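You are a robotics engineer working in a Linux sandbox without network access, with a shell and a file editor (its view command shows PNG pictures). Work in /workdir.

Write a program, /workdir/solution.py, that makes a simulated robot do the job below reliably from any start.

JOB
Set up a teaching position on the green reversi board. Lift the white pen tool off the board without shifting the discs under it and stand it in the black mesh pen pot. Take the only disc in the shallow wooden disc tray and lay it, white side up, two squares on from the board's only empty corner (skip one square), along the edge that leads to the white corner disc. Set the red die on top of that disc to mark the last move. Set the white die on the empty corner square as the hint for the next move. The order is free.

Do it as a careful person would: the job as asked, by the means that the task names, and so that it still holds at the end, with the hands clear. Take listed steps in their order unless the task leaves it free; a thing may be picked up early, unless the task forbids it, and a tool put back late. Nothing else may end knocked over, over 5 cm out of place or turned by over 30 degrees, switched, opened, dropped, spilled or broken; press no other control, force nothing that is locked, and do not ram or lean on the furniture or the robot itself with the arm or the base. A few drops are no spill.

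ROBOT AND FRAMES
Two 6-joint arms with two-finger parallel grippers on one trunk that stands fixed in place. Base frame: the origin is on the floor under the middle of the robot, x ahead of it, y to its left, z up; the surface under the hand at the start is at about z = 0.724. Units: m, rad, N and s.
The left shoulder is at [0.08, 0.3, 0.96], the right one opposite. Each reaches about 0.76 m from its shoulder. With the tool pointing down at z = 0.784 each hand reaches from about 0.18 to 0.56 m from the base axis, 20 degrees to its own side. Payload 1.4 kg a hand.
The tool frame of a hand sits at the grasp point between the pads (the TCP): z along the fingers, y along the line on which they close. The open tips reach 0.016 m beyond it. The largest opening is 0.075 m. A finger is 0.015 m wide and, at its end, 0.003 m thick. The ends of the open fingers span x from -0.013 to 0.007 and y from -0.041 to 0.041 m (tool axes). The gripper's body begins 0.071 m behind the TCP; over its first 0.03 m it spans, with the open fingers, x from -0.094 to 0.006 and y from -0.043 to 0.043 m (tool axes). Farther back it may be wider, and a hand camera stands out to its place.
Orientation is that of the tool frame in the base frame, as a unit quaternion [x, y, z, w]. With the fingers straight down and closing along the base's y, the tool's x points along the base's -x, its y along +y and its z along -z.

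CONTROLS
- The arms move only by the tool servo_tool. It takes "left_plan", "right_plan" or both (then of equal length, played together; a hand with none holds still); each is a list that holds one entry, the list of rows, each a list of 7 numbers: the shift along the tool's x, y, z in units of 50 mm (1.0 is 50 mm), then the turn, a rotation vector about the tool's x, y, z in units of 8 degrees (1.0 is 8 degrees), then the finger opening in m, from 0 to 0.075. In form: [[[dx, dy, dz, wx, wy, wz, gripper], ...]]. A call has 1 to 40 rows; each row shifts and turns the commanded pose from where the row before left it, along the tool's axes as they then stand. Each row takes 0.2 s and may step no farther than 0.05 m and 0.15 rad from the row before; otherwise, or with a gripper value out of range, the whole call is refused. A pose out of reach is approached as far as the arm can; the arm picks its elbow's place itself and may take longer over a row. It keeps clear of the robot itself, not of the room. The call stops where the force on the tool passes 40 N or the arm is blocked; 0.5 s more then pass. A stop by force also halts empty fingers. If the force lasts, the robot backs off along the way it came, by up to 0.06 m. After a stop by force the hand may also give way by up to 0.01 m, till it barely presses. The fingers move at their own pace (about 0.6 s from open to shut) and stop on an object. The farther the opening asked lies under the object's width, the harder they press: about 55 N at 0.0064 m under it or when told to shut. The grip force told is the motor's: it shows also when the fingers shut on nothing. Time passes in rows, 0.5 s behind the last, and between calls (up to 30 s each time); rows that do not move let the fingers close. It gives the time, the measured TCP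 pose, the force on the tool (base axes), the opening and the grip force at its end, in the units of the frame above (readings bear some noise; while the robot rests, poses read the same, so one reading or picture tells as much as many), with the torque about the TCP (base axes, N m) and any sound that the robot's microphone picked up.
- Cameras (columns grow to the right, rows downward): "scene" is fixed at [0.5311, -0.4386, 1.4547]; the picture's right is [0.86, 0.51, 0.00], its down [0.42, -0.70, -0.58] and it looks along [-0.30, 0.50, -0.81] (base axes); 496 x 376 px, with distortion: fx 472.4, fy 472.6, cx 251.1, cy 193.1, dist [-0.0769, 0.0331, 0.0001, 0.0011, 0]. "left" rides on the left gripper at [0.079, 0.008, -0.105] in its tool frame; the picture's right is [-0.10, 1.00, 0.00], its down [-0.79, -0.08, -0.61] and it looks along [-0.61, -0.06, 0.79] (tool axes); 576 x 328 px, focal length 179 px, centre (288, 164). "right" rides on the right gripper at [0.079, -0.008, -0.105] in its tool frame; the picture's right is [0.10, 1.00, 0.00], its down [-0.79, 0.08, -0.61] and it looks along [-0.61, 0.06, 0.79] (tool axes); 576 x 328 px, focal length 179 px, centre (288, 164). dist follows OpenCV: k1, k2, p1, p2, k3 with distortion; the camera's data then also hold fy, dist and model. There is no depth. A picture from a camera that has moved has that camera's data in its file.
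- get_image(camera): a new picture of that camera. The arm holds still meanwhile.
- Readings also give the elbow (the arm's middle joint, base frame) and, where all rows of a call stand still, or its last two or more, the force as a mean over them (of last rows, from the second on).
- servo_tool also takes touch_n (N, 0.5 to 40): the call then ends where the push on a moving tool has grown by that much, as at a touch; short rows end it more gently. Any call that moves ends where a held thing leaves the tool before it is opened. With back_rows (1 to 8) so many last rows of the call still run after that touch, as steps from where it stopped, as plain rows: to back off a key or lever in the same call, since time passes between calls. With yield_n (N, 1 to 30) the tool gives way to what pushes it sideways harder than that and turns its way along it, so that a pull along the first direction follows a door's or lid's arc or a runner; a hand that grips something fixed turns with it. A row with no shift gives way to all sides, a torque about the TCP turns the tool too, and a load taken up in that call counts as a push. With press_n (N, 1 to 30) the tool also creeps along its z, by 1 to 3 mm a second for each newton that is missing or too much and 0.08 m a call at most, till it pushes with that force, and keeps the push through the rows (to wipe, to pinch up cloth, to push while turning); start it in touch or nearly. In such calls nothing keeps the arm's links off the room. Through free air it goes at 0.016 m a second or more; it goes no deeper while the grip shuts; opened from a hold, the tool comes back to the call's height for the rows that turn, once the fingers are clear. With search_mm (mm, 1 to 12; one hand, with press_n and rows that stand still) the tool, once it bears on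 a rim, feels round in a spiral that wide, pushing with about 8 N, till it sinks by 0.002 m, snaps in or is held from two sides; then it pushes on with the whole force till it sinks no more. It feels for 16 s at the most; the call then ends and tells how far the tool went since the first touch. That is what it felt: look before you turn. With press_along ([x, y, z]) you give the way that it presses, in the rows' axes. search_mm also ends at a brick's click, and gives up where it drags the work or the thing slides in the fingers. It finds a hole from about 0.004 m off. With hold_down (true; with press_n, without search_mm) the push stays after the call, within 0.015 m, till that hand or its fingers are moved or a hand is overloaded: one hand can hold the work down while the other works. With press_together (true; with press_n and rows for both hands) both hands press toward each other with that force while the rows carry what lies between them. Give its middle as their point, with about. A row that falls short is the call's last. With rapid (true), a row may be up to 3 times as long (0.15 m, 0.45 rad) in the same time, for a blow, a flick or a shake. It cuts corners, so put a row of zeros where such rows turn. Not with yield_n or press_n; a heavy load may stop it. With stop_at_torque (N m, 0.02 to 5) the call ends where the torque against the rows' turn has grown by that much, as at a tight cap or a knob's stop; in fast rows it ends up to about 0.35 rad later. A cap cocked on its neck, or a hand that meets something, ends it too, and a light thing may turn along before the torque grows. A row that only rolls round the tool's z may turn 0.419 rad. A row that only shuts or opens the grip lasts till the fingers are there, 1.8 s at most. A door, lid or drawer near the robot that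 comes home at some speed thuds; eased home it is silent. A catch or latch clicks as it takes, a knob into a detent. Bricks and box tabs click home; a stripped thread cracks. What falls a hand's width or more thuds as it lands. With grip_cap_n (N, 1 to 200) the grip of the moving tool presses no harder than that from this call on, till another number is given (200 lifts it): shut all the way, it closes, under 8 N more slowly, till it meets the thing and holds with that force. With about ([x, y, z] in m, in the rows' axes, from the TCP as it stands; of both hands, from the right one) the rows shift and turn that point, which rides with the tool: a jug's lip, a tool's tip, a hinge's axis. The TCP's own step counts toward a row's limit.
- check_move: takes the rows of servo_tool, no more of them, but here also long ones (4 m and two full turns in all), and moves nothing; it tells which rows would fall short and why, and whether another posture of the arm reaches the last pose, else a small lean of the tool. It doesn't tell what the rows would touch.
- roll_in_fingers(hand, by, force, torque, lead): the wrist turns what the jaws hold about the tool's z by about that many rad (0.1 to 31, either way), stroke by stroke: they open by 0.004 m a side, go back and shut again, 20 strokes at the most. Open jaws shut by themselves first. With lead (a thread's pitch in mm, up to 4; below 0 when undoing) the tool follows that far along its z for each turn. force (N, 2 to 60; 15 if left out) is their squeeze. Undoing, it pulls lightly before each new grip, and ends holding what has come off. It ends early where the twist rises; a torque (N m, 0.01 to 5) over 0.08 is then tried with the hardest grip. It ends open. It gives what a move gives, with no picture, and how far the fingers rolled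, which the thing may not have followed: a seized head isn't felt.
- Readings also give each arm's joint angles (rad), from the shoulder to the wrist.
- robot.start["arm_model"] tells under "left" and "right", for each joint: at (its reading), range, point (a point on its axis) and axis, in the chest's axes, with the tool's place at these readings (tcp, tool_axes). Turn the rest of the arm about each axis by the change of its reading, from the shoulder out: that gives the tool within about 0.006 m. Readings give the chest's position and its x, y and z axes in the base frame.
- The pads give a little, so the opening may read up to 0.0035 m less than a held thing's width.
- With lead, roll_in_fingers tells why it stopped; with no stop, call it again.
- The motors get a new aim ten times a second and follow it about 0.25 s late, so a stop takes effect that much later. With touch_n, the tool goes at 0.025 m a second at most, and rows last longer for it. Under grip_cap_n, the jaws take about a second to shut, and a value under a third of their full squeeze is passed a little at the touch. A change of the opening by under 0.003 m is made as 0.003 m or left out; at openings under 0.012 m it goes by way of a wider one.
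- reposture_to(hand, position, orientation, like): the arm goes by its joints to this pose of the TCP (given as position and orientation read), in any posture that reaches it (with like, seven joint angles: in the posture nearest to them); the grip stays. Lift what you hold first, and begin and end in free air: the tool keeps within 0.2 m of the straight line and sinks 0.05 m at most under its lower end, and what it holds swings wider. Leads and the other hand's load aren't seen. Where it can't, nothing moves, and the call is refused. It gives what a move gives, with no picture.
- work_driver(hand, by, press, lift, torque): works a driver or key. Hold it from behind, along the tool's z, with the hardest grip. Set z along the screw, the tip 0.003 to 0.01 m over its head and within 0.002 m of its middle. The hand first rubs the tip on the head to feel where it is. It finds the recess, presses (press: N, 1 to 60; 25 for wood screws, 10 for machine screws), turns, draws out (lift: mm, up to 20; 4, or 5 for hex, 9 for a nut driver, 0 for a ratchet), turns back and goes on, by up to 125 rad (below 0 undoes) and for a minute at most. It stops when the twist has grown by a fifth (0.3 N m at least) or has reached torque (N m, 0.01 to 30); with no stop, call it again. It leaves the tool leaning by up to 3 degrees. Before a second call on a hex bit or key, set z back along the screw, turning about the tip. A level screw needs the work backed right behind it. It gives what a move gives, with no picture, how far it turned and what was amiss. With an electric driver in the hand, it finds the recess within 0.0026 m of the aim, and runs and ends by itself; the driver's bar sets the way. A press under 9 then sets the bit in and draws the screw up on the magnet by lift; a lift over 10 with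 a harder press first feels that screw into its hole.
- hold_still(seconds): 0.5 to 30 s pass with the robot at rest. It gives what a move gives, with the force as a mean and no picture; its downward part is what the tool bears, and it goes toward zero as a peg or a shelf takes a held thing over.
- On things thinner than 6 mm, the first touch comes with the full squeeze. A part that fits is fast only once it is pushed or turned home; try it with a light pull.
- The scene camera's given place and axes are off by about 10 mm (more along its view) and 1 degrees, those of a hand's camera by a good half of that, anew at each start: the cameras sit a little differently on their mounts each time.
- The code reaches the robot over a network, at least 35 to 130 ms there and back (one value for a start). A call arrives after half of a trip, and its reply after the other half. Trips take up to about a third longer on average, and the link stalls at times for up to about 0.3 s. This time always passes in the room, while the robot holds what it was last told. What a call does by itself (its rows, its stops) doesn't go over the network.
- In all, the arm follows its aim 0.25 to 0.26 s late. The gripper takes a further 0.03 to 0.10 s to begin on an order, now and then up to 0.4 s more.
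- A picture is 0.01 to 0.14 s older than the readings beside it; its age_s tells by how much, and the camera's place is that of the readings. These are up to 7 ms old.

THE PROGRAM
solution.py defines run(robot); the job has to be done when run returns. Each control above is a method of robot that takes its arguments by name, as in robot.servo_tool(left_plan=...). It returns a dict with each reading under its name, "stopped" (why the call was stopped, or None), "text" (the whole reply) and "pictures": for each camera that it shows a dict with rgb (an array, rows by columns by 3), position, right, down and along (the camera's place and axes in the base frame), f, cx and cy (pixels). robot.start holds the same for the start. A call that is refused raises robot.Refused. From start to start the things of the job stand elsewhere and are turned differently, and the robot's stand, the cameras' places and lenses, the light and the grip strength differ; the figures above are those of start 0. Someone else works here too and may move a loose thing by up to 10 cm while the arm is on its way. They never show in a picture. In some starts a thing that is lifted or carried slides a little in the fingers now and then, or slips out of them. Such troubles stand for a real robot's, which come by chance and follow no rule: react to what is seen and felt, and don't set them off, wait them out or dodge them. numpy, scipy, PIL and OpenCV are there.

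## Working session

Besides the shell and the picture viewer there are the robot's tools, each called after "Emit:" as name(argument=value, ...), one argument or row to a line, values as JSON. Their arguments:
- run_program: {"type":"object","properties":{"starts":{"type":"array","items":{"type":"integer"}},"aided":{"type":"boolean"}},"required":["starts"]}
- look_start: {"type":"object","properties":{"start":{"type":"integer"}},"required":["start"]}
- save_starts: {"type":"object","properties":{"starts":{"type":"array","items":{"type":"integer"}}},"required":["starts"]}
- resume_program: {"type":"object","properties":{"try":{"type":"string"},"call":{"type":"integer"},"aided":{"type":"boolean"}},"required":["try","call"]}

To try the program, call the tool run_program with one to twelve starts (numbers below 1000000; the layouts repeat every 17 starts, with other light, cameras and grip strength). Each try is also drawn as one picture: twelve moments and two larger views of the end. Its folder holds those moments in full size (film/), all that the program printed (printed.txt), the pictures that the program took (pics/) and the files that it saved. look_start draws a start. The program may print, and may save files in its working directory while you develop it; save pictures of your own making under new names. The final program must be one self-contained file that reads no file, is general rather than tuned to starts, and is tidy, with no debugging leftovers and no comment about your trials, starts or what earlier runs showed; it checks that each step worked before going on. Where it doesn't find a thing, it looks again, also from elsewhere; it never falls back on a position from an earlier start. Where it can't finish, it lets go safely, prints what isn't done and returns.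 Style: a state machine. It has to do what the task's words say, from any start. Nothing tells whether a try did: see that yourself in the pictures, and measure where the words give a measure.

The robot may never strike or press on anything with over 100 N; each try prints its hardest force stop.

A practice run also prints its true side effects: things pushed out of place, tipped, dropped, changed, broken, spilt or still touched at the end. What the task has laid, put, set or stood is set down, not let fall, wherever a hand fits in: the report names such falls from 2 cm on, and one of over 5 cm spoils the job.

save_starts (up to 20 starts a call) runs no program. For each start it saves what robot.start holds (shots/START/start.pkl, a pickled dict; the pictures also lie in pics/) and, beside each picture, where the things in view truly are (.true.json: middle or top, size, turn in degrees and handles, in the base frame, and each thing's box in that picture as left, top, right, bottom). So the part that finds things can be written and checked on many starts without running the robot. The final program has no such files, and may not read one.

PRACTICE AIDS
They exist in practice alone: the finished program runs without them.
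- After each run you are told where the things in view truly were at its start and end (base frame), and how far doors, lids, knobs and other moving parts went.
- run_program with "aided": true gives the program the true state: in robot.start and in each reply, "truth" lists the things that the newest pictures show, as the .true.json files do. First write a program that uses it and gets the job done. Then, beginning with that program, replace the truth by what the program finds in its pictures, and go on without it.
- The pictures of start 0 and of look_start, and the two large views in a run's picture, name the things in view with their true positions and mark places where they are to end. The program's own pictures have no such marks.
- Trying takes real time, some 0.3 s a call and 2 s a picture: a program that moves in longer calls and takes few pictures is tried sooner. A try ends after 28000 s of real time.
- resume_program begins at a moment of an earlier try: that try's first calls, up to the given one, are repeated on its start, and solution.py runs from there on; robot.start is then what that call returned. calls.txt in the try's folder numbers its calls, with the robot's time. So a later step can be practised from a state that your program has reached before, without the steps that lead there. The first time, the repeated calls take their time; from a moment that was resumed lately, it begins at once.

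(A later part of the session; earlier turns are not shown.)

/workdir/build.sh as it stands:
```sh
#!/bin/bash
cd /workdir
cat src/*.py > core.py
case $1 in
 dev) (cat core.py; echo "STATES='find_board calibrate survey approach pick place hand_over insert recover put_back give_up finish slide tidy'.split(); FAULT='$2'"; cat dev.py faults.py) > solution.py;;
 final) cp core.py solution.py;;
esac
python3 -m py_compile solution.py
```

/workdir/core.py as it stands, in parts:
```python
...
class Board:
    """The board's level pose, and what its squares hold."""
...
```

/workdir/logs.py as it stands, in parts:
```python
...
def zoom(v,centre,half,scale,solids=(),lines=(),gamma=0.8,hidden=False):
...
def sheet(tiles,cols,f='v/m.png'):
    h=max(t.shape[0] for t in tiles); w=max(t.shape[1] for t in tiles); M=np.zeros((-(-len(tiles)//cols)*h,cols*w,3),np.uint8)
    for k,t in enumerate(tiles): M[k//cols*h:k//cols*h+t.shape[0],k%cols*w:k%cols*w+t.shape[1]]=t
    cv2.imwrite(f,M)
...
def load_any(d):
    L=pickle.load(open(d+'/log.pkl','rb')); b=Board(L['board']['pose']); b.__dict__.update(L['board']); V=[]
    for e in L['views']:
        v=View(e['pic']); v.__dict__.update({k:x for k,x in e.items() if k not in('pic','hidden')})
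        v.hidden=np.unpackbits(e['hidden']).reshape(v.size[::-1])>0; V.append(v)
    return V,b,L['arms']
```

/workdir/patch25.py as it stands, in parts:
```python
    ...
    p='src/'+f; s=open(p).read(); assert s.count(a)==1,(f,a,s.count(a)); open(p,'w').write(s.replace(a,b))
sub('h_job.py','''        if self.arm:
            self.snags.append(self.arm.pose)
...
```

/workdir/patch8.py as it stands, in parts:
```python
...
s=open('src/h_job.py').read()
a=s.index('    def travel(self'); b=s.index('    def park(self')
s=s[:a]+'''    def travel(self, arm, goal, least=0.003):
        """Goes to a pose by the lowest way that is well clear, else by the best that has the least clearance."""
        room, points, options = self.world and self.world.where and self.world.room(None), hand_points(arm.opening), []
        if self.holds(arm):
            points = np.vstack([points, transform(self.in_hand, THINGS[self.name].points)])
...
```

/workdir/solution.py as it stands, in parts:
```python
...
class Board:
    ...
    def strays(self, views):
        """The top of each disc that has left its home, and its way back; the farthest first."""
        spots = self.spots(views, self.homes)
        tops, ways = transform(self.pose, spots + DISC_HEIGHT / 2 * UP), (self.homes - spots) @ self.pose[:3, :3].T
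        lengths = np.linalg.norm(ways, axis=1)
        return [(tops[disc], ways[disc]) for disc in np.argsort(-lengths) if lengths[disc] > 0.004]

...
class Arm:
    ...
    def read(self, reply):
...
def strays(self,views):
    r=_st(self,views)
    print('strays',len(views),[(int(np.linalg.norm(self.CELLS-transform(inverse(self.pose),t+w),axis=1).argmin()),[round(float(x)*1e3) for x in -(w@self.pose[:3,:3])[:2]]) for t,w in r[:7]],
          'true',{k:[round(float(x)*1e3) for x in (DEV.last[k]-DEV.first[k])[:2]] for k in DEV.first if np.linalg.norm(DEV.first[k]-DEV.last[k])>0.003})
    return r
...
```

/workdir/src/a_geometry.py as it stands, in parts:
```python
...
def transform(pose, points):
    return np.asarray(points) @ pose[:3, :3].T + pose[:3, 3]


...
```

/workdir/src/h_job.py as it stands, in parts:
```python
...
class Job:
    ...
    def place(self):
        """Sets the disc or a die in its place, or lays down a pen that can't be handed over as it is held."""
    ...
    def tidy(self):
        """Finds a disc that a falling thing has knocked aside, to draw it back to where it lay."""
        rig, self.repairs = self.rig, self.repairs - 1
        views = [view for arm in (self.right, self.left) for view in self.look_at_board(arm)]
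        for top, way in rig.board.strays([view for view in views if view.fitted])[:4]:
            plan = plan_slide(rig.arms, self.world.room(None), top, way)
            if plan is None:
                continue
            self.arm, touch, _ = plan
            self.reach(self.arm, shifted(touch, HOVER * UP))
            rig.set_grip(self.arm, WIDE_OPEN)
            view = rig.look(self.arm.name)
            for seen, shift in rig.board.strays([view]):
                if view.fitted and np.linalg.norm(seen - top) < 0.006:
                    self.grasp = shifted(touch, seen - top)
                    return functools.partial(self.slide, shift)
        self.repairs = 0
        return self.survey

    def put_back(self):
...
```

View /workdir/runs/043_start2135/film.png

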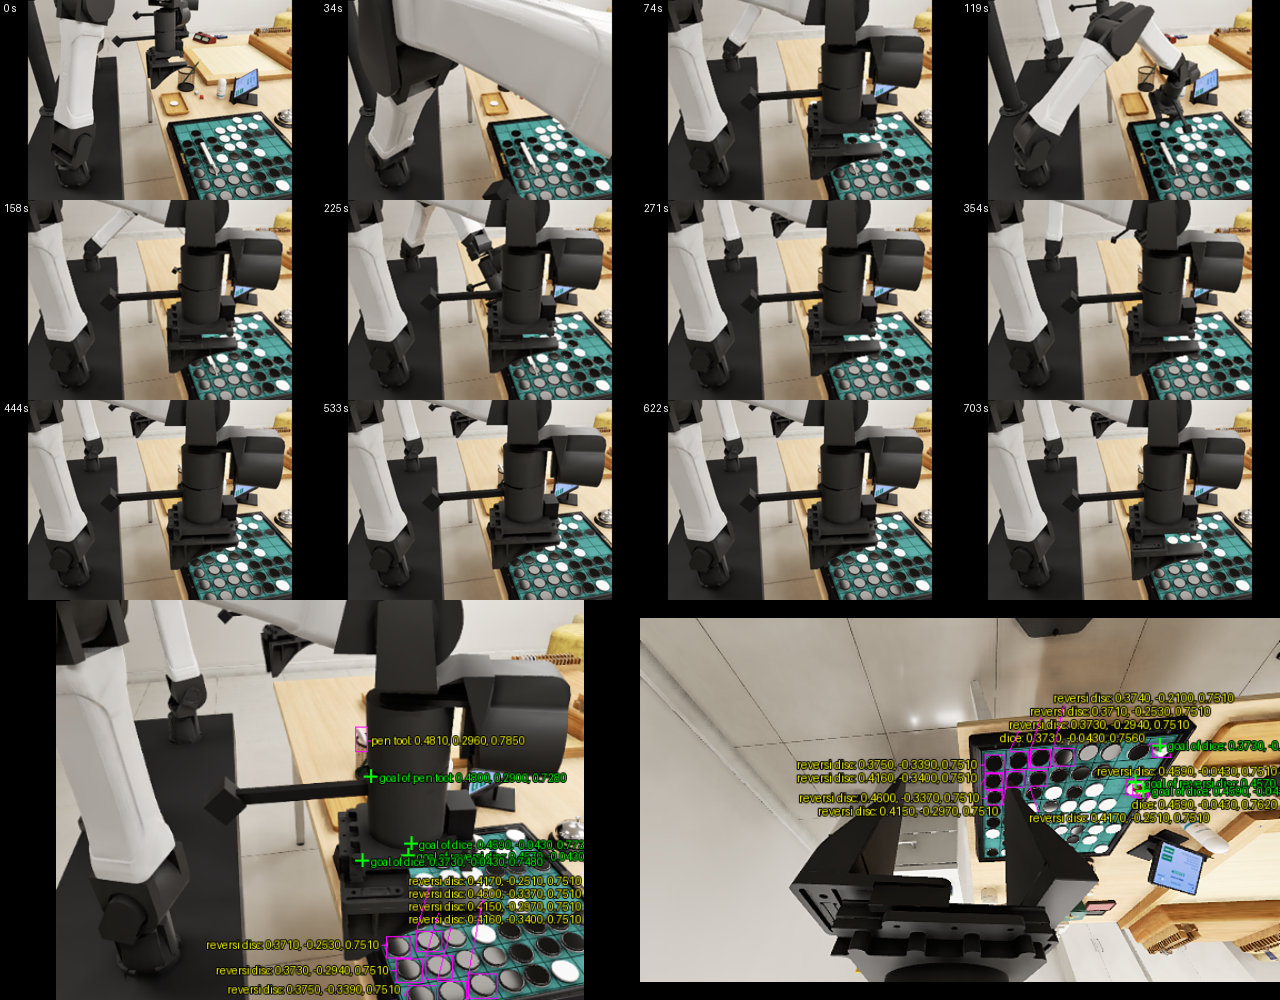

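```bash
cd /workdir && grep -E "^==|Trouble|^strays|dropped" runs/043_start2135/trace.txt | cut -c1-150 | tail -32; cat > an104.py <<'EOF'
from logs import *
V,b,A=load_any('runs/043_start2135')
c=transform(b.pose,Board.CELLS[14])
sel=[v for v in V if v.state=='calibrate' and v.camera=='left'][:1]+[v for v in V if v.state=='approach' and v.name=='pen'][2:3]+[v for v in V if v.state=='tidy' and v.camera=='left'][:1]+[v for v in V if v.state=='tidy'][-1:]
sheet([zoom(v,c,55 if k in(0,2) else 110,4 if k in (0,2) else 2) for k,v in enumerate(sel)],2)
EOF
python3 an104.py
```

```text
pen dropped in row 5
Trouble: injected drop.
== recover pen cpu 24 call 144
== survey pen cpu 24 call 146
== approach pen cpu 26 call 154
== pick pen cpu 27 call 160
== hand_over pen cpu 27 call 167
== insert pen cpu 29 call 178
== survey pen cpu 30 call 194
== tidy pen cpu 31 call 202
strays 8 [(14, [-39, 7]), (12, [-10, 5]), (5, [-4, 2]), (21, [4, -2])] true {5: [-4, 3], 4: [-3, 0], 12: [-9, 6], 21: [3, -2]}
strays 1 [(14, [-40, 6]), (12, [-9, 4]), (30, [-2, 7]), (47, [-6, 1]), (21, [4, -3]), (43, [4, -2]), (5, [-4, 1])] true {5: [-4, 3], 4: [-3, 0], 12: [
strays 1 [(14, [-39, 6]), (12, [-10, 5]), (35, [-3, -4]), (0, [3, 3]), (5, [-4, 1]), (21, [4, -1])] true {5: [-4, 3], 4: [-3, 0], 12: [-9, 6], 21: [3,
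== slide pen cpu 35 call 227
== survey pen cpu 35 call 239
== tidy pen cpu 36 call 247
strays 8 [(14, [-39, 7]), (5, [-4, 2]), (21, [4, -2])] true {5: [-4, 3], 4: [-3, 0], 21: [3, -2]}
strays 1 [(14, [-41, 6]), (30, [-4, 9]), (49, [-6, 2]), (5, [-5, 1]), (42, [-4, 2]), (58, [-4, 1])] true {5: [-4, 3], 4: [-3, 0], 21: [3, -2]}
strays 1 [(14, [-3, -46]), (37, [-5, 6]), (5, [-4, 1])] true {5: [-4, 3], 4: [-3, 0], 21: [3, -2]}
== slide pen cpu 40 call 272
== survey pen cpu 40 call 285
== tidy pen cpu 41 call 293
strays 8 [(14, [-39, 7]), (21, [4, -2])] true {4: [-3, 0], 21: [3, -2]}
strays 1 [(14, [-40, 6]), (9, [6, 8]), (30, [-3, 6]), (21, [4, -2]), (49, [-4, 1]), (43, [4, -1])] true {4: [-3, 0], 21: [3, -2]}
strays 1 [(3, [40, 41]), (4, [42, -1]), (14, [-39, 6]), (10, [39, -2]), (21, [4, -2])] true {4: [-3, 0], 21: [3, -2]}
== slide pen cpu 45 call 318
== survey pen cpu 45 call 331
== tidy pen cpu 46 call 339
strays 8 [(14, [-40, 7])] true {4: [-3, 0]}
strays 1 [(14, [-39, 5]), (30, [-2, 8]), (43, [5, -3]), (49, [-4, -1])] true {4: [-3, 0]}
== survey pen cpu 49 call 361
== finish pen cpu 50 call 369
```

View /workdir/v/m.png

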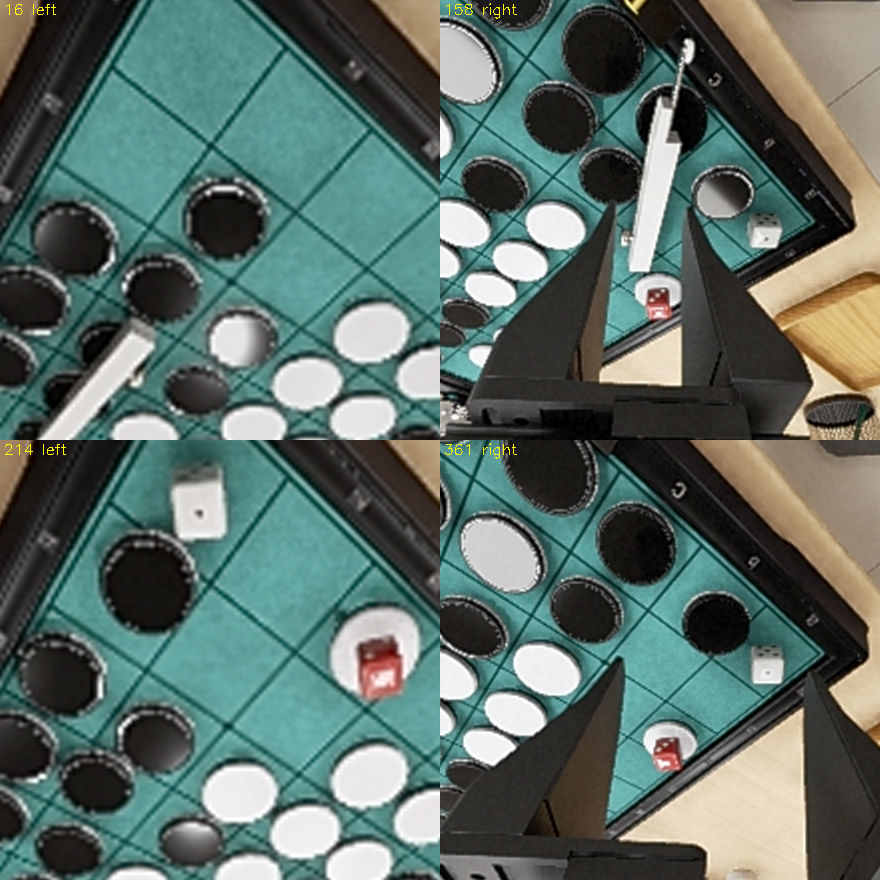

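```bash
cd /workdir && cat > patch26.py <<'EOF'
def sub(f,a,b):
    p='src/'+f; s=open(p).read(); assert s.count(a)==1,(f,a,s.count(a)); open(p,'w').write(s.replace(a,b))
sub('h_job.py','''        for top, way in rig.board.strays([view for view in views if view.fitted])[:4]:
''','''        strays = rig.board.strays([view for view in views if view.fitted])
        for top, way in strays[:4]:
''')
sub('h_job.py','''        self.repairs = 0
        return self.survey
''','''        if any(np.linalg.norm(way) > 0.008 for _, way in strays):
            print("Not done: a disc that was knocked aside is still off its place.")
        self.repairs = 0
        return self.survey
''')
EOF
python3 patch26.py && ./build.sh final && awk 'length>120{print FNR}' solution.py; python3 -m pyflakes solution.py 2>&1 | head; python3 - <<'EOF'
import ast,re,collections
src=open('/workdir/solution.py').read(); t=ast.parse(src)
words=collections.Counter(re.findall(r'[A-Za-z_]\w*',src))
defs=set()
for n in ast.walk(t):
    if isinstance(n,(ast.FunctionDef,ast.ClassDef)): defs.add(n.name)
    elif isinstance(n,ast.Name) and isinstance(n.ctx,ast.Store): defs.add(n.id)
    elif isinstance(n,ast.Attribute) and isinstance(n.ctx,ast.Store): defs.add(n.attr)
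    elif isinstance(n,ast.arg): defs.add(n.arg)
print('once:',[d for d in defs if words[d]<2])
for f in ast.walk(t):
    if isinstance(f,ast.FunctionDef):
        st={n.id for n in ast.walk(f) if isinstance(n,ast.Name) and isinstance(n.ctx,ast.Store)}|{a.arg for a in f.args.args}
        ld={n.id for n in ast.walk(f) if isinstance(n,ast.Name) and isinstance(n.ctx,ast.Load)}
        u=st-ld-{'_','self','cls'}
        if u: print(f.name,u)
al={n.attr for n in ast.walk(t) if isinstance(n,ast.Attribute) and isinstance(n.ctx,ast.Load)}
print('attrs never read',{n.attr for n in ast.walk(t) if isinstance(n,ast.Attribute) and isinstance(n.ctx,ast.Store)}-al)
print(len(src.splitlines()),'lines; open(' in src, re.findall(r'open\(|pickle|truth',src))
EOF
grep -n "#" solution.py | grep -v "# ---" | cut -c1-150; sed -n '/^def pen_grasp_options/,/^def plan_slide/p' solution.py
```

```text
python3.13: No module named pyflakes
once: []
attrs never read set()
1791 False []
17:# Sizes of the things, in m.
29:WORK_RADIUS = 0.68  # from the base axis
30:TRUNK_FRONT = 0.195  # the arms keep a hand ahead of this x
31:HOVER = 0.04  # height above a grasp at which the hand travels and looks
32:SPARE = 0.016  # opening beyond a thing's width
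34:# Turn, pitch and roll of the tool in rad, and its height over the board in m.
36:# Arm, bearing from its shoulder in rad and distance in m of the spots that are looked at.
39:BOARD_VIEWS = [None, ("left", -0.6, 0.42), ("right", 0.4, 0.42), ("left", -1.0, 0.46)]  # None: the fixed camera
40:TRIES, TROUBLES, REPAIRS = 7, 20, 8  # for one thing, in all, and of knocked discs after a fall
190:        self.fitted, self.hidden = False, np.zeros(self.size[::-1], bool)  # tied to the board; behind the arms
363:        self.homes = None  # where the discs lay at first, in the board's frame
364:        self.bare_table = None  # points, in the base frame
512:# A finger's sections: z, x of its back and front edge, thickness.
538:    # The filter's state: the camera's mount, the joints' offsets and give, the shoulder's pose, and all else.
1257:        self.pencil = self.pen_end = np.zeros((0, 3))  # points, from the pot's foot
1258:        self.pen_brought_to = None  # the pot's pose at that time
1436:            except (Trouble, LookupError, TypeError, ValueError, cv2.error) as trouble:  # also from odd pictures
1775:        if self.setbacks > (5 if self.carry_on == self.insert else 2):  # a pen laid aside is hard to take again
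def pen_grasp_options(arm, room, pose, turn=np.pi, pitches=(-3, 5, 12, 20, 28), rolls=(0,), offsets=(0,)):
    """Grasps about a spot just ahead of the pen's middle; half a turn puts the hand's back toward its point."""
    for pitch, roll, skew, offset in itertools.product(*map(np.radians, (pitches, rolls, (0, -15, 15))), offsets):
        axes = tool_axes(yaw_of(pose) + turn + skew, pitch, roll)
        grasp = tips_at(transform(pose, [0.012 + offset, 0, THINGS["pen"].gap]), axes, PEN_WIDTH + SPARE)
        cost = abs(pitch - 0.08) + 2 * abs(roll) + 8 * abs(skew) + 30 * abs(offset)
        yield rate(arm, room, grasp, PEN_WIDTH + SPARE, pose[2, 3], cost), (arm, grasp)


def relay_options(arm, giver, world, in_hand):
    """Ways to lay the pen on a free spot, well within reach, so that the giver can take it the right way round."""
    room, spots = world.room("pen"), [*world.board.bare_table[::7], *(lid(d).mean(0) for d in world.board.discs())]
    spots = np.array([spot for spot in spots if room.clearance(spot[None], spot[2]) > 0.03])
    strain = abs(cdist(spots[:, :2], [arm.points[0, :2], giver.points[0, :2]]) - 0.38).max(1)
    for spot in spots[np.argsort(strain)[:12]]:
        for rating, pose in release_options(arm, room, spot, THINGS["pen"], in_hand):
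            stretch = transform(pose @ in_hand, PEN_AXIS)
            if rating is not None and room.clearance(stretch, spot[2]).min() > PEN_WIDTH:
                take = best(pen_grasp_options(giver, room, pose @ in_hand, pitches=(5, 20)))
                yield take and rating + take[0], pose


def plan_release(arms, arm, world, name, in_hand):
    choice = best(relay_options(arm, arms["right"], world, in_hand) if name == "pen" else
                  release_options(arm, world.room(name), world.target(name), THINGS[name], in_hand))
    if choice is None:
        raise Trouble(f"the {name}'s place is out of reach")
    return choice[1]


def plan_grasp(arms, world, name):
    """The arm and the tool's pose that take a thing best, or None. Odd grasps are tried where plain ones are poor."""
    pitches, rolls = (6, 14, 20, 26, 32, 38), range(-24, 25, 8)
    if name == "disc":
        choice = best(grasp_options(arms.values(), world, name, pitches, range(0, 360, 20)))
    elif name == "pen":
        room, pose, odd = world.room(name), world.where[name], ((-3, *pitches), rolls, (-0.012, 0, 0.012, 0.024))
        choice = best(pen_grasp_options(arms["right"], room, pose))
        if choice is None or choice[0] < -2:
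            choice = best(pen_grasp_options(arms["right"], room, pose, np.pi, *odd))
        if choice is None or choice[0] < -4:
            choice = best(option for arm, turn in itertools.product(arms.values(), (0, np.pi))
                          for option in pen_grasp_options(arm, room, pose, turn, *odd))
    else:
        choice = best(grasp_options(arms.values(), world, name, pitches, range(0, 360, 90), rolls))
        if choice is None or choice[0] < -3.2:
            choice = best(grasp_options(arms.values(), world, name, (0, *pitches, 46), range(0, 360, 15), rolls,
                                        (0, DISC_HEIGHT)))
    return choice and choice[1]


def plan_slide(arms, room, top, shift):
```

Emit:
run_program(
  starts=[3001,3002,3003,3004,3005,3006,3007,3008,3009,3010,3011,3012],
)

```text
start 3001: the program ran to its end; ended at 363 s after 193 calls; force stops 0; side effects: none; picture: runs/044_start3001/film.png
truly, at the start (base frame, m): pen tool middle [0.369, -0.211, 0.76], turned -90.0 degrees; pen pot top [0.43, 0.29, 0.728], turned -90.0 degrees; reversi disc middle [0.34, 0.15, 0.733], turned -90.0 degrees; board square a six top [0.407, -0.043, 0.748], turned -90.0 degrees; dice middle [0.49, 0.048, 0.732], turned -94.0 degrees; dice middle [0.424, 0.053, 0.732], turned -132.0 degrees; board square a eight top [0.323, -0.043, 0.748], turned -90.0 degrees; pencil middle [0.447, 0.29, 0.801], turned -90.0 degrees; pen pot middle [0.43, 0.29, 0.773], turned -90.0 degrees; reversi disc middle [0.322, -0.129, 0.751], turned 78.0 degrees; disc tray middle [0.34, 0.15, 0.733], turned -90.0 degrees; reversi disc middle [0.365, -0.083, 0.751], turned 179.0 degrees; reversi disc middle [0.363, -0.127, 0.751], turned -70.0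 degrees; hand gel cap middle [0.558, 0.17, 0.805], turned -70.0 degrees; reversi disc middle [0.321, -0.168, 0.751], turned -171.0 degrees; reversi disc middle [0.364, -0.17, 0.751], turned 41.0 degrees
truly, at the end (base frame, m): pen tool middle [0.451, 0.302, 0.791], turned 166.0 degrees; pen pot top [0.43, 0.29, 0.728], turned -90.0 degrees; reversi disc middle [0.407, -0.043, 0.751], turned -155.0 degrees; board square a six top [0.407, -0.043, 0.748], turned -90.0 degrees; dice middle [0.406, -0.044, 0.762], turned -135.0 degrees; dice middle [0.322, -0.043, 0.756], turned 177.0 degrees; board square a eight top [0.323, -0.043, 0.748], turned -90.0 degrees; reversi disc middle [0.325, -0.339, 0.751], turned 88.0 degrees; reversi disc middle [0.323, -0.294, 0.751], turned 51.0 degrees; reversi disc middle [0.366, -0.34, 0.751], turned -77.0 degrees; reversi disc middle [0.365, -0.297, 0.751], turned 14.0 degrees; reversi disc middle [0.321, -0.253, 0.751], turned -23.0 degrees; reversi disc middle [0.41, -0.337, 0.751], turned -114.0 degrees; pencil middle [0.447, 0.29, 0.801], turned -91.0 degrees; reversi disc middle [0.367, -0.251, 0.751], turned -134.0 degrees; reversi disc middle [0.407, -0.295, 0.751], turned -97.0 degrees
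truly, parts that move: tablet power key slides from 0 (shut) to 1 (open) mm: -0 at the start, -0 to -0 on the way, -0 at the end
Trouble: the red die isn't where it was.
The position is set up.

start 3002: the program ran to its end; ended at 371 s after 193 calls; force stops 0; side effects: none; picture: runs/044_start3002/film.png
truly, at the start (base frame, m): pen tool middle [0.419, -0.211, 0.76], turned -90.0 degrees; pen pot top [0.48, 0.29, 0.728], turned -90.0 degrees; reversi disc middle [0.39, 0.15, 0.733], turned -90.0 degrees; board square a six top [0.457, -0.043, 0.748], turned -90.0 degrees; dice middle [0.523, 0.18, 0.732], turned -104.0 degrees; dice middle [0.511, 0.22, 0.732], turned -159.0 degrees; board square a eight top [0.373, -0.043, 0.748], turned -90.0 degrees; pencil middle [0.497, 0.29, 0.801], turned -90.0 degrees; pen pot middle [0.48, 0.29, 0.773], turned -90.0 degrees; disc tray middle [0.39, 0.15, 0.733], turned -90.0 degrees; reversi disc middle [0.375, -0.339, 0.751], turned 88.0 degrees; reversi disc middle [0.416, -0.34, 0.751], turned -77.0 degrees; reversi disc middle [0.373, -0.294, 0.751], turned 51.0 degrees; reversi disc middle [0.415, -0.297, 0.751], turned 14.0 degrees; reversi disc middle [0.371, -0.253, 0.751], turned -23.0 degrees; reversi disc middle [0.46, -0.337, 0.751], turned -114.0 degrees
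truly, at the end (base frame, m): pen tool middle [0.48, 0.284, 0.785], turned 36.0 degrees; pen pot top [0.48, 0.29, 0.728], turned -90.0 degrees; reversi disc middle [0.457, -0.042, 0.751], turned -36.0 degrees; board square a six top [0.457, -0.043, 0.748], turned -90.0 degrees; dice middle [0.454, -0.04, 0.762], turned -129.0 degrees; dice middle [0.373, -0.042, 0.756], turned 132.0 degrees; board square a eight top [0.373, -0.043, 0.748], turned -90.0 degrees; reversi disc middle [0.375, -0.339, 0.751], turned 88.0 degrees; reversi disc middle [0.373, -0.294, 0.751], turned 51.0 degrees; reversi disc middle [0.416, -0.34, 0.751], turned -77.0 degrees; reversi disc middle [0.371, -0.253, 0.751], turned -23.0 degrees; reversi disc middle [0.415, -0.297, 0.751], turned 14.0 degrees; reversi disc middle [0.46, -0.337, 0.751], turned -114.0 degrees; pencil middle [0.491, 0.272, 0.803], turned -82.0 degrees; reversi disc middle [0.417, -0.251, 0.751], turned -134.0 degrees; reversi disc middle [0.457, -0.295, 0.751], turned -97.0 degrees
Trouble: the red die isn't where it was.
The position is set up.

start 3003: the program ran to its end; ended at 479 s after 233 calls; force stops 0; side effects: none; picture: runs/044_start3003/film.png
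truly, at the start (base frame, m): pen tool middle [0.369, -0.211, 0.76], turned -90.0 degrees; pen pot top [0.43, 0.29, 0.728], turned -90.0 degrees; reversi disc middle [0.34, 0.15, 0.733], turned -90.0 degrees; board square a six top [0.407, -0.043, 0.748], turned -90.0 degrees; dice middle [0.46, 0.186, 0.732], turned 8.0 degrees; dice middle [0.492, 0.029, 0.732], turned -72.0 degrees; board square a eight top [0.323, -0.043, 0.748], turned -90.0 degrees; pencil middle [0.447, 0.29, 0.801], turned -90.0 degrees; pen pot middle [0.43, 0.29, 0.773], turned -90.0 degrees; reversi disc middle [0.322, -0.129, 0.751], turned 78.0 degrees; reversi disc middle [0.365, -0.083, 0.751], turned 179.0 degrees; reversi disc middle [0.363, -0.127, 0.751], turned -70.0 degrees; reversi disc middle [0.321, -0.168, 0.751], turned -171.0 degrees; disc tray middle [0.34, 0.15, 0.733], turned -90.0 degrees; reversi disc middle [0.364, -0.17, 0.751], turned 41.0 degrees; reversi disc middle [0.407, -0.126, 0.751], turned 142.0 degrees
truly, at the end (base frame, m): pen tool middle [0.448, 0.305, 0.791], turned 172.0 degrees; pen pot top [0.43, 0.29, 0.728], turned -90.0 degrees; reversi disc middle [0.407, -0.041, 0.751], turned -33.0 degrees; board square a six top [0.407, -0.043, 0.748], turned -90.0 degrees; dice middle [0.404, -0.04, 0.762], turned -41.0 degrees; dice middle [0.325, -0.042, 0.756], turned -47.0 degrees; board square a eight top [0.323, -0.043, 0.748], turned -90.0 degrees; reversi disc middle [0.325, -0.339, 0.751], turned 88.0 degrees; reversi disc middle [0.323, -0.294, 0.751], turned 51.0 degrees; reversi disc middle [0.366, -0.34, 0.751], turned -77.0 degrees; reversi disc middle [0.365, -0.297, 0.751], turned 14.0 degrees; pencil middle [0.448, 0.29, 0.801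], turned -91.0 degrees; reversi disc middle [0.321, -0.253, 0.751], turned -23.0 degrees; reversi disc middle [0.41, -0.337, 0.751], turned -114.0 degrees; pen pot middle [0.43, 0.29, 0.773], turned -90.0 degrees; reversi disc middle [0.367, -0.251, 0.751], turned -134.0 degrees
Trouble: the white die isn't where it was.
Trouble: the white die isn't in the right hand.
Trouble: the white die isn't where it was.
The position is set up.

start 3004: the program ran to its end; ended at 337 s after 177 calls; force stops 0; side effects: none; picture: runs/044_start3004/film.png
truly, at the start (base frame, m): pen tool middle [0.469, -0.211, 0.76], turned -90.0 degrees; pen pot top [0.53, 0.29, 0.728], turned -90.0 degrees; reversi disc middle [0.44, 0.15, 0.733], turned -90.0 degrees; board square a six top [0.507, -0.043, 0.748], turned -90.0 degrees; dice middle [0.578, 0.157, 0.732], turned -69.0 degrees; dice middle [0.527, 0.032, 0.732], turned -105.0 degrees; board square a eight top [0.423, -0.043, 0.748], turned -90.0 degrees; disc tray middle [0.44, 0.15, 0.733], turned -90.0 degrees; pencil middle [0.547, 0.29, 0.801], turned -90.0 degrees; pen pot middle [0.53, 0.29, 0.773], turned -90.0 degrees; reversi disc middle [0.425, -0.339, 0.751], turned 88.0 degrees; reversi disc middle [0.423, -0.294, 0.751], turned 51.0 degrees; reversi disc middle [0.466, -0.34, 0.751], turned -77.0 degrees; hand gel cap middle [0.658, 0.17, 0.805], turned -70.0 degrees; reversi disc middle [0.421, -0.253, 0.751], turned -23.0 degrees; reversi disc middle [0.465, -0.297, 0.751], turned 14.0 degrees
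truly, at the end (base frame, m): pen tool middle [0.529, 0.286, 0.785], turned 46.0 degrees; pen pot top [0.53, 0.29, 0.728], turned -90.0 degrees; reversi disc middle [0.509, -0.042, 0.751], turned -42.0 degrees; board square a six top [0.507, -0.043, 0.748], turned -90.0 degrees; dice middle [0.508, -0.042, 0.762], turned -129.0 degrees; dice middle [0.422, -0.041, 0.756], turned -133.0 degrees; board square a eight top [0.423, -0.043, 0.748], turned -90.0 degrees; reversi disc middle [0.425, -0.339, 0.751], turned 88.0 degrees; reversi disc middle [0.423, -0.294, 0.751], turned 51.0 degrees; reversi disc middle [0.421, -0.253, 0.751], turned -23.0 degrees; reversi disc middle [0.466, -0.34, 0.751], turned -77.0 degrees; reversi disc middle [0.465, -0.297, 0.751], turned 14.0 degrees; reversi disc middle [0.424, -0.21, 0.751], turned -60.0 degrees; reversi disc middle [0.467, -0.251, 0.751], turned -134.0 degrees; reversi disc middle [0.51, -0.337, 0.751], turned -114.0 degrees; reversi disc middle [0.507, -0.295, 0.751], turned -97.0 degrees
The position is set up.

start 3005: the program ran to its end; ended at 350 s after 180 calls; force stops 0; side effects: none; picture: runs/044_start3005/film.png
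truly, at the start (base frame, m): pen tool middle [0.469, -0.261, 0.76], turned -90.0 degrees; pen pot top [0.53, 0.24, 0.728], turned -90.0 degrees; reversi disc middle [0.44, 0.1, 0.733], turned -90.0 degrees; board square a six top [0.507, -0.093, 0.748], turned -90.0 degrees; dice middle [0.572, 0.087, 0.732], turned 50.0 degrees; dice middle [0.522, 0.156, 0.732], turned -110.0 degrees; board square a eight top [0.423, -0.093, 0.748], turned -90.0 degrees; disc tray middle [0.44, 0.1, 0.733], turned -90.0 degrees; pencil middle [0.547, 0.24, 0.801], turned -90.0 degrees; pen pot middle [0.53, 0.24, 0.773], turned -90.0 degrees; reversi disc middle [0.425, -0.389, 0.751], turned 88.0 degrees; reversi disc middle [0.423, -0.344, 0.751], turned 51.0 degrees; hand gel cap middle [0.658, 0.12, 0.805], turned -70.0 degrees; reversi disc middle [0.466, -0.39, 0.751], turned -77.0 degrees; reversi disc middle [0.421, -0.303, 0.751], turned -23.0 degrees; reversi disc middle [0.465, -0.347, 0.751], turned 14.0 degrees
truly, at the end (base frame, m): pen tool middle [0.531, 0.248, 0.785], turned 33.0 degrees; pen pot top [0.535, 0.249, 0.728], turned -93.0 degrees; reversi disc middle [0.507, -0.093, 0.751], turned -24.0 degrees; board square a six top [0.507, -0.093, 0.748], turned -90.0 degrees; dice middle [0.505, -0.092, 0.762], turned 49.0 degrees; dice middle [0.422, -0.092, 0.756], turned 73.0 degrees; board square a eight top [0.423, -0.093, 0.748], turned -90.0 degrees; reversi disc middle [0.425, -0.389, 0.751], turned 88.0 degrees; reversi disc middle [0.423, -0.344, 0.751], turned 51.0 degrees; reversi disc middle [0.421, -0.303, 0.751], turned -23.0 degrees; reversi disc middle [0.466, -0.39, 0.751], turned -77.0 degrees; reversi disc middle [0.465, -0.347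, 0.751], turned 14.0 degrees; reversi disc middle [0.424, -0.26, 0.751], turned -60.0 degrees; reversi disc middle [0.467, -0.301, 0.751], turned -134.0 degrees; reversi disc middle [0.421, -0.218, 0.751], turned -171.0 degrees; reversi disc middle [0.465, -0.259, 0.751], turned 115.0 degrees
The position is set up.

start 3006: the program ran to its end; ended at 337 s after 186 calls; force stops 0; side effects: none; picture: runs/044_start3006/film.png
truly, at the start (base frame, m): pen tool middle [0.419, -0.211, 0.76], turned -90.0 degrees; pen pot top [0.48, 0.29, 0.728], turned -90.0 degrees; reversi disc middle [0.39, 0.15, 0.733], turned -90.0 degrees; board square a six top [0.457, -0.043, 0.748], turned -90.0 degrees; dice middle [0.5, 0.21, 0.732], turned 30.0 degrees; dice middle [0.552, 0.176, 0.732], turned -7.0 degrees; board square a eight top [0.373, -0.043, 0.748], turned -90.0 degrees; pencil middle [0.497, 0.29, 0.801], turned -90.0 degrees; pen pot middle [0.48, 0.29, 0.773], turned -90.0 degrees; disc tray middle [0.39, 0.15, 0.733], turned -90.0 degrees; reversi disc middle [0.372, -0.129, 0.751], turned 78.0 degrees; reversi disc middle [0.415, -0.083, 0.751], turned 179.0 degrees; reversi disc middle [0.371, -0.168, 0.751], turned -171.0 degrees; reversi disc middle [0.413, -0.126, 0.751], turned -70.0 degrees; reversi disc middle [0.414, -0.17, 0.751], turned 41.0 degrees; hand gel cap middle [0.608, 0.17, 0.805], turned -70.0 degrees
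truly, at the end (base frame, m): pen tool middle [0.479, 0.292, 0.788], turned 37.0 degrees; pen pot top [0.479, 0.291, 0.728], turned -90.0 degrees; reversi disc middle [0.458, -0.042, 0.751], turned -17.0 degrees; board square a six top [0.457, -0.043, 0.748], turned -90.0 degrees; dice middle [0.461, -0.045, 0.762], turned -40.0 degrees; dice middle [0.373, -0.043, 0.756], turned -108.0 degrees; board square a eight top [0.373, -0.043, 0.748], turned -90.0 degrees; reversi disc middle [0.375, -0.339, 0.751], turned 88.0 degrees; reversi disc middle [0.374, -0.294, 0.751], turned 51.0 degrees; reversi disc middle [0.416, -0.339, 0.751], turned -77.0 degrees; reversi disc middle [0.371, -0.253, 0.751], turned -23.0 degrees; reversi disc middle [0.415, -0.297, 0.751], turned 14.0 degrees; reversi disc middle [0.46, -0.337, 0.751], turned -114.0 degrees; reversi disc middle [0.417, -0.251, 0.751], turned -134.0 degrees; reversi disc middle [0.457, -0.295, 0.751], turned -97.0 degrees; reversi disc middle [0.374, -0.21, 0.751], turned -60.0 degrees
truly, parts that move: tablet volume minus key slides from 0 (shut) to 1 (open) mm: -0 at the start, -0 to -0 on the way, -0 at the end
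The position is set up.

start 3007: the program ran to its end; ended at 339 s after 175 calls; force stops 0; side effects: none; picture: runs/044_start3007/film.png
truly, at the start (base frame, m): pen tool middle [0.419, -0.161, 0.76], turned -90.0 degrees; pen pot top [0.48, 0.34, 0.728], turned -90.0 degrees; reversi disc middle [0.39, 0.2, 0.733], turned -90.0 degrees; board square a six top [0.457, 0.007, 0.748], turned -90.0 degrees; dice middle [0.533, 0.113, 0.732], turned 38.0 degrees; dice middle [0.502, 0.247, 0.732], turned 142.0 degrees; board square a eight top [0.373, 0.007, 0.748], turned -90.0 degrees; reversi disc middle [0.375, -0.289, 0.751], turned 88.0 degrees; reversi disc middle [0.416, -0.29, 0.751], turned -77.0 degrees; reversi disc middle [0.46, -0.287, 0.751], turned -114.0 degrees; reversi disc middle [0.5, -0.288, 0.751], turned -151.0 degrees; reversi disc middle [0.373, -0.244, 0.751], turned 51.0 degrees; reversi disc middle [0.415, -0.247, 0.751], turned 14.0 degrees; reversi disc middle [0.457, -0.245, 0.751], turned -97.0 degrees; reversi disc middle [0.538, -0.287, 0.751], turned 135.0 degrees; reversi disc middle [0.497, -0.246, 0.751], turned 172.0 degrees
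truly, at the end (base frame, m): pen tool middle [0.48, 0.335, 0.788], turned -18.0 degrees; pen pot top [0.48, 0.34, 0.728], turned -90.0 degrees; reversi disc middle [0.455, 0.006, 0.751], turned -166.0 degrees; board square a six top [0.457, 0.007, 0.748], turned -90.0 degrees; dice middle [0.454, 0.006, 0.762], turned 55.0 degrees; dice middle [0.372, 0.007, 0.756], turned -11.0 degrees; board square a eight top [0.373, 0.007, 0.748], turned -90.0 degrees; reversi disc middle [0.375, -0.289, 0.751], turned 88.0 degrees; reversi disc middle [0.373, -0.244, 0.751], turned 51.0 degrees; reversi disc middle [0.416, -0.29, 0.751], turned -77.0 degrees; pencil middle [0.496, 0.345, 0.801], turned -91.0 degrees; reversi disc middle [0.415, -0.247, 0.751], turned 14.0 degrees; reversi disc middle [0.371, -0.203, 0.751], turned -23.0 degrees; pen pot middle [0.48, 0.34, 0.773], turned -90.0 degrees; reversi disc middle [0.46, -0.287, 0.751], turned -114.0 degrees; reversi disc middle [0.417, -0.201, 0.751], turned -134.0 degrees
The position is set up.

start 3008: the program ran to its end; ended at 327 s after 176 calls; force stops 0; side effects: none; picture: runs/044_start3008/film.png
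truly, at the start (base frame, m): pen tool middle [0.419, -0.261, 0.76], turned -90.0 degrees; pen pot top [0.48, 0.24, 0.728], turned -90.0 degrees; reversi disc middle [0.39, 0.1, 0.733], turned -90.0 degrees; board square a six top [0.457, -0.093, 0.748], turned -90.0 degrees; dice middle [0.554, 0.083, 0.732], turned -1.0 degrees; dice middle [0.513, -0.014, 0.732], turned 160.0 degrees; board square a eight top [0.373, -0.093, 0.748], turned -90.0 degrees; reversi disc middle [0.372, -0.179, 0.751], turned 78.0 degrees; reversi disc middle [0.415, -0.133, 0.751], turned 179.0 degrees; reversi disc middle [0.413, -0.177, 0.751], turned -70.0 degrees; reversi disc middle [0.371, -0.218, 0.751], turned -171.0 degrees; reversi disc middle [0.414, -0.22, 0.751], turned 41.0 degrees; reversi disc middle [0.457, -0.176, 0.751], turned 142.0 degrees; reversi disc middle [0.374, -0.26, 0.751], turned -60.0 degrees; reversi disc middle [0.415, -0.259, 0.751], turned 115.0 degrees; reversi disc middle [0.461, -0.218, 0.751], turned -144.0 degrees
truly, at the end (base frame, m): pen tool middle [0.48, 0.238, 0.787], turned -25.0 degrees; pen pot top [0.48, 0.239, 0.728], turned -90.0 degrees; reversi disc middle [0.458, -0.093, 0.751], turned -23.0 degrees; board square a six top [0.457, -0.093, 0.748], turned -90.0 degrees; dice middle [0.458, -0.093, 0.762], turned -46.0 degrees; dice middle [0.373, -0.093, 0.756], turned 88.0 degrees; board square a eight top [0.373, -0.093, 0.748], turned -90.0 degrees; reversi disc middle [0.375, -0.389, 0.751], turned 88.0 degrees; reversi disc middle [0.373, -0.344, 0.751], turned 51.0 degrees; reversi disc middle [0.371, -0.303, 0.751], turned -23.0 degrees; reversi disc middle [0.416, -0.39, 0.751], turned -77.0 degrees; reversi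 disc middle [0.415, -0.347, 0.751], turned 14.0 degrees; reversi disc middle [0.374, -0.26, 0.751], turned -60.0 degrees; reversi disc middle [0.417, -0.301, 0.751], turned -134.0 degrees; reversi disc middle [0.415, -0.259, 0.751], turned 115.0 degrees; reversi disc middle [0.46, -0.387, 0.751], turned -114.0 degrees
truly, parts that move: tablet power key slides from 0 (shut) to 1 (open) mm: -0 at the start, -0 to -0 on the way, -0 at the end
The position is set up.

start 3009: the program ran to its end; ended at 707 s after 362 calls; force stops 0; side effects: none; picture: runs/044_start3009/film.png
truly, at the start (base frame, m): pen tool middle [0.369, -0.161, 0.76], turned -90.0 degrees; pen pot top [0.43, 0.34, 0.728], turned -90.0 degrees; reversi disc middle [0.34, 0.2, 0.733], turned -90.0 degrees; board square a six top [0.407, 0.007, 0.748], turned -90.0 degrees; dice middle [0.487, 0.119, 0.732], turned -64.0 degrees; dice middle [0.426, 0.247, 0.732], turned -36.0 degrees; board square a eight top [0.323, 0.007, 0.748], turned -90.0 degrees; pencil middle [0.447, 0.34, 0.801], turned -90.0 degrees; disc tray middle [0.34, 0.2, 0.733], turned -90.0 degrees; reversi disc middle [0.325, -0.289, 0.751], turned 88.0 degrees; pen pot middle [0.43, 0.34, 0.773], turned -90.0 degrees; reversi disc middle [0.366, -0.29, 0.751], turned -77.0 degrees; reversi disc middle [0.41, -0.287, 0.751], turned -114.0 degrees; reversi disc middle [0.323, -0.244, 0.751], turned 51.0 degrees; reversi disc middle [0.365, -0.247, 0.751], turned 14.0 degrees; hand gel cap middle [0.558, 0.22, 0.805], turned -70.0 degrees
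truly, at the end (base frame, m): pen tool middle [0.428, 0.331, 0.786], turned -11.0 degrees; pen pot top [0.432, 0.342, 0.728], turned -89.0 degrees; reversi disc middle [0.408, 0.008, 0.751], turned -154.0 degrees; board square a six top [0.407, 0.007, 0.748], turned -90.0 degrees; dice middle [0.407, 0.006, 0.762], turned -39.0 degrees; dice middle [0.321, 0.007, 0.756], turned 162.0 degrees; board square a eight top [0.323, 0.007, 0.748], turned -90.0 degrees; reversi disc middle [0.325, -0.289, 0.751], turned 88.0 degrees; pencil middle [0.448, 0.346, 0.8], turned -88.0 degrees; reversi disc middle [0.366, -0.29, 0.751], turned -77.0 degrees; reversi disc middle [0.323, -0.244, 0.751], turned 51.0 degrees; pen pot middle [0.432, 0.342, 0.773], turned -89.0 degrees; reversi disc middle [0.365, -0.247, 0.751], turned 14.0 degrees; reversi disc middle [0.41, -0.287, 0.751], turned -114.0 degrees; reversi disc middle [0.321, -0.203, 0.751], turned -23.0 degrees; reversi disc middle [0.407, -0.245, 0.751], turned -97.0 degrees
Trouble: stopped in row 5 (right hand): the held thing left the tool; the commanded pose is now the measured one.
Trouble: stopped in row 8 (right hand): the held thing left the tool; the commanded pose is now the measured one.
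Trouble: stopped in row 6 (right hand): the held thing left the tool; the commanded pose is now the measured one.
The position is set up.

start 3010: the program ran to its end; ended at 377 s after 196 calls; force stops 0; side effects: none; picture: runs/044_start3010/film.png
truly, at the start (base frame, m): pen tool middle [0.419, -0.211, 0.76], turned -90.0 degrees; pen pot top [0.48, 0.29, 0.728], turned -90.0 degrees; reversi disc middle [0.39, 0.15, 0.733], turned -90.0 degrees; board square a six top [0.457, -0.043, 0.748], turned -90.0 degrees; dice middle [0.541, 0.059, 0.732], turned -10.0 degrees; dice middle [0.558, 0.12, 0.732], turned -113.0 degrees; board square a eight top [0.373, -0.043, 0.748], turned -90.0 degrees; reversi disc middle [0.375, -0.339, 0.751], turned 88.0 degrees; disc tray middle [0.39, 0.15, 0.733], turned -90.0 degrees; reversi disc middle [0.416, -0.339, 0.751], turned -77.0 degrees; reversi disc middle [0.374, -0.294, 0.751], turned 51.0 degrees; reversi disc middle [0.415, -0.297, 0.751], turned 14.0 degrees; reversi disc middle [0.46, -0.337, 0.751], turned -114.0 degrees; reversi disc middle [0.371, -0.253, 0.751], turned -23.0 degrees; pencil middle [0.497, 0.29, 0.801], turned -90.0 degrees; reversi disc middle [0.457, -0.295, 0.751], turned -97.0 degrees
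truly, at the end (base frame, m): pen tool middle [0.474, 0.291, 0.785], turned 34.0 degrees; pen pot top [0.48, 0.29, 0.728], turned -90.0 degrees; reversi disc middle [0.454, -0.041, 0.751], turned -98.0 degrees; board square a six top [0.457, -0.043, 0.748], turned -90.0 degrees; dice middle [0.453, -0.04, 0.762], turned -39.0 degrees; dice middle [0.37, -0.044, 0.756], turned -76.0 degrees; board square a eight top [0.373, -0.043, 0.748], turned -90.0 degrees; reversi disc middle [0.375, -0.339, 0.751], turned 88.0 degrees; reversi disc middle [0.373, -0.294, 0.751], turned 51.0 degrees; reversi disc middle [0.416, -0.34, 0.751], turned -77.0 degrees; reversi disc middle [0.371, -0.253, 0.751], turned -23.0 degrees; reversi disc middle [0.415, -0.297, 0.751], turned 14.0 degrees; reversi disc middle [0.46, -0.337, 0.751], turned -114.0 degrees; reversi disc middle [0.417, -0.251, 0.751], turned -134.0 degrees; reversi disc middle [0.374, -0.21, 0.751], turned -60.0 degrees; pencil middle [0.496, 0.287, 0.801], turned -90.0 degrees
Trouble: the disc isn't where it was.
The position is set up.

start 3011: the program ran to its end; ended at 338 s after 178 calls; force stops 0; side effects: none; picture: runs/044_start3011/film.png
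truly, at the start (base frame, m): pen tool middle [0.369, -0.211, 0.76], turned -90.0 degrees; pen pot top [0.43, 0.29, 0.728], turned -90.0 degrees; reversi disc middle [0.34, 0.15, 0.733], turned -90.0 degrees; board square a six top [0.407, -0.043, 0.748], turned -90.0 degrees; dice middle [0.47, 0.198, 0.732], turned 134.0 degrees; dice middle [0.428, 0.15, 0.732], turned 129.0 degrees; board square a eight top [0.323, -0.043, 0.748], turned -90.0 degrees; pencil middle [0.447, 0.29, 0.801], turned -90.0 degrees; reversi disc middle [0.322, -0.129, 0.751], turned 78.0 degrees; reversi disc middle [0.365, -0.083, 0.751], turned 179.0 degrees; reversi disc middle [0.363, -0.126, 0.751], turned -70.0 degrees; reversi disc middle [0.321, -0.168, 0.751], turned -171.0 degrees; reversi disc middle [0.364, -0.17, 0.751], turned 41.0 degrees; pen pot middle [0.43, 0.29, 0.773], turned -90.0 degrees; reversi disc middle [0.407, -0.126, 0.751], turned 142.0 degrees; reversi disc middle [0.324, -0.21, 0.751], turned -60.0 degrees
truly, at the end (base frame, m): pen tool middle [0.449, 0.279, 0.791], turned -143.0 degrees; pen pot top [0.43, 0.29, 0.728], turned -90.0 degrees; reversi disc middle [0.406, -0.042, 0.751], turned -154.0 degrees; board square a six top [0.407, -0.043, 0.748], turned -90.0 degrees; dice middle [0.404, -0.041, 0.762], turned 46.0 degrees; dice middle [0.322, -0.042, 0.756], turned 48.0 degrees; board square a eight top [0.323, -0.043, 0.748], turned -90.0 degrees; reversi disc middle [0.325, -0.339, 0.751], turned 88.0 degrees; reversi disc middle [0.366, -0.34, 0.751], turned -77.0 degrees; reversi disc middle [0.324, -0.294, 0.751], turned 51.0 degrees; pencil middle [0.444, 0.301, 0.801], turned -84.0 degrees; reversi disc middle [0.365, -0.297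, 0.751], turned 14.0 degrees; reversi disc middle [0.321, -0.253, 0.751], turned -23.0 degrees; reversi disc middle [0.41, -0.337, 0.751], turned -114.0 degrees; pen pot middle [0.43, 0.29, 0.773], turned -90.0 degrees; reversi disc middle [0.407, -0.295, 0.751], turned -97.0 degrees
The position is set up.

start 3012: the program ran to its end; ended at 609 s after 323 calls; force stops 0; side effects: none; picture: runs/044_start3012/film.png
truly, at the start (base frame, m): pen tool middle [0.469, -0.211, 0.76], turned -90.0 degrees; pen pot top [0.53, 0.29, 0.728], turned -90.0 degrees; reversi disc middle [0.44, 0.15, 0.733], turned -90.0 degrees; board square a six top [0.507, -0.043, 0.748], turned -90.0 degrees; dice middle [0.597, 0.194, 0.732], turned -26.0 degrees; dice middle [0.538, 0.146, 0.732], turned 115.0 degrees; board square a eight top [0.423, -0.043, 0.748], turned -90.0 degrees; disc tray middle [0.44, 0.15, 0.733], turned -90.0 degrees; pencil middle [0.547, 0.29, 0.801], turned -90.0 degrees; pen pot middle [0.53, 0.29, 0.773], turned -90.0 degrees; reversi disc middle [0.425, -0.339, 0.751], turned 88.0 degrees; reversi disc middle [0.423, -0.294, 0.751], turned 51.0 degrees; reversi disc middle [0.466, -0.34, 0.751], turned -77.0 degrees; reversi disc middle [0.421, -0.253, 0.751], turned -23.0 degrees; reversi disc middle [0.465, -0.297, 0.751], turned 14.0 degrees; reversi disc middle [0.51, -0.337, 0.751], turned -114.0 degrees
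truly, at the end (base frame, m): pen tool middle [0.53, 0.308, 0.785], turned 35.0 degrees; pen pot top [0.537, 0.303, 0.728], turned -84.0 degrees; reversi disc middle [0.508, -0.039, 0.751], turned -57.0 degrees; board square a six top [0.507, -0.043, 0.748], turned -90.0 degrees; dice middle [0.506, -0.04, 0.762], turned -148.0 degrees; dice middle [0.425, -0.042, 0.756], turned -14.0 degrees; board square a eight top [0.423, -0.043, 0.748], turned -90.0 degrees; reversi disc middle [0.425, -0.339, 0.751], turned 88.0 degrees; reversi disc middle [0.423, -0.294, 0.751], turned 51.0 degrees; reversi disc middle [0.466, -0.34, 0.751], turned -77.0 degrees; reversi disc middle [0.421, -0.253, 0.751], turned -23.0 degrees; reversi disc middle [0.465, -0.297, 0.751], turned 14.0 degrees; reversi disc middle [0.424, -0.21, 0.751], turned -60.0 degrees; reversi disc middle [0.467, -0.251, 0.751], turned -134.0 degrees; reversi disc middle [0.51, -0.337, 0.751], turned -114.0 degrees; reversi disc middle [0.507, -0.295, 0.751], turned -97.0 degrees
Trouble: the red die isn't where it was.
Trouble: something is in the left hand's way.
Trouble: stopped in row 7 (right hand): the held thing left the tool; the commanded pose is now the measured one.
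Trouble: the red die is out of reach.
Trouble: the red die is out of reach.
The position is set up.
```

```bash
cd /workdir && wc -l solution.py && ls runs | tail -15 && ls runs/044_start3009 && grep -n "open(\|truth\|pickle\|imwrite\|np.save" solution.py | head
```

```text
1791 solution.py
043_start2136
043_start2137
043_start2138
044_start3001
044_start3002
044_start3003
044_start3004
044_start3005
044_start3006
044_start3007
044_start3008
044_start3009
044_start3010
044_start3011
044_start3012
calls.txt
film
film.png
pics
printed.txt
solution.py
```

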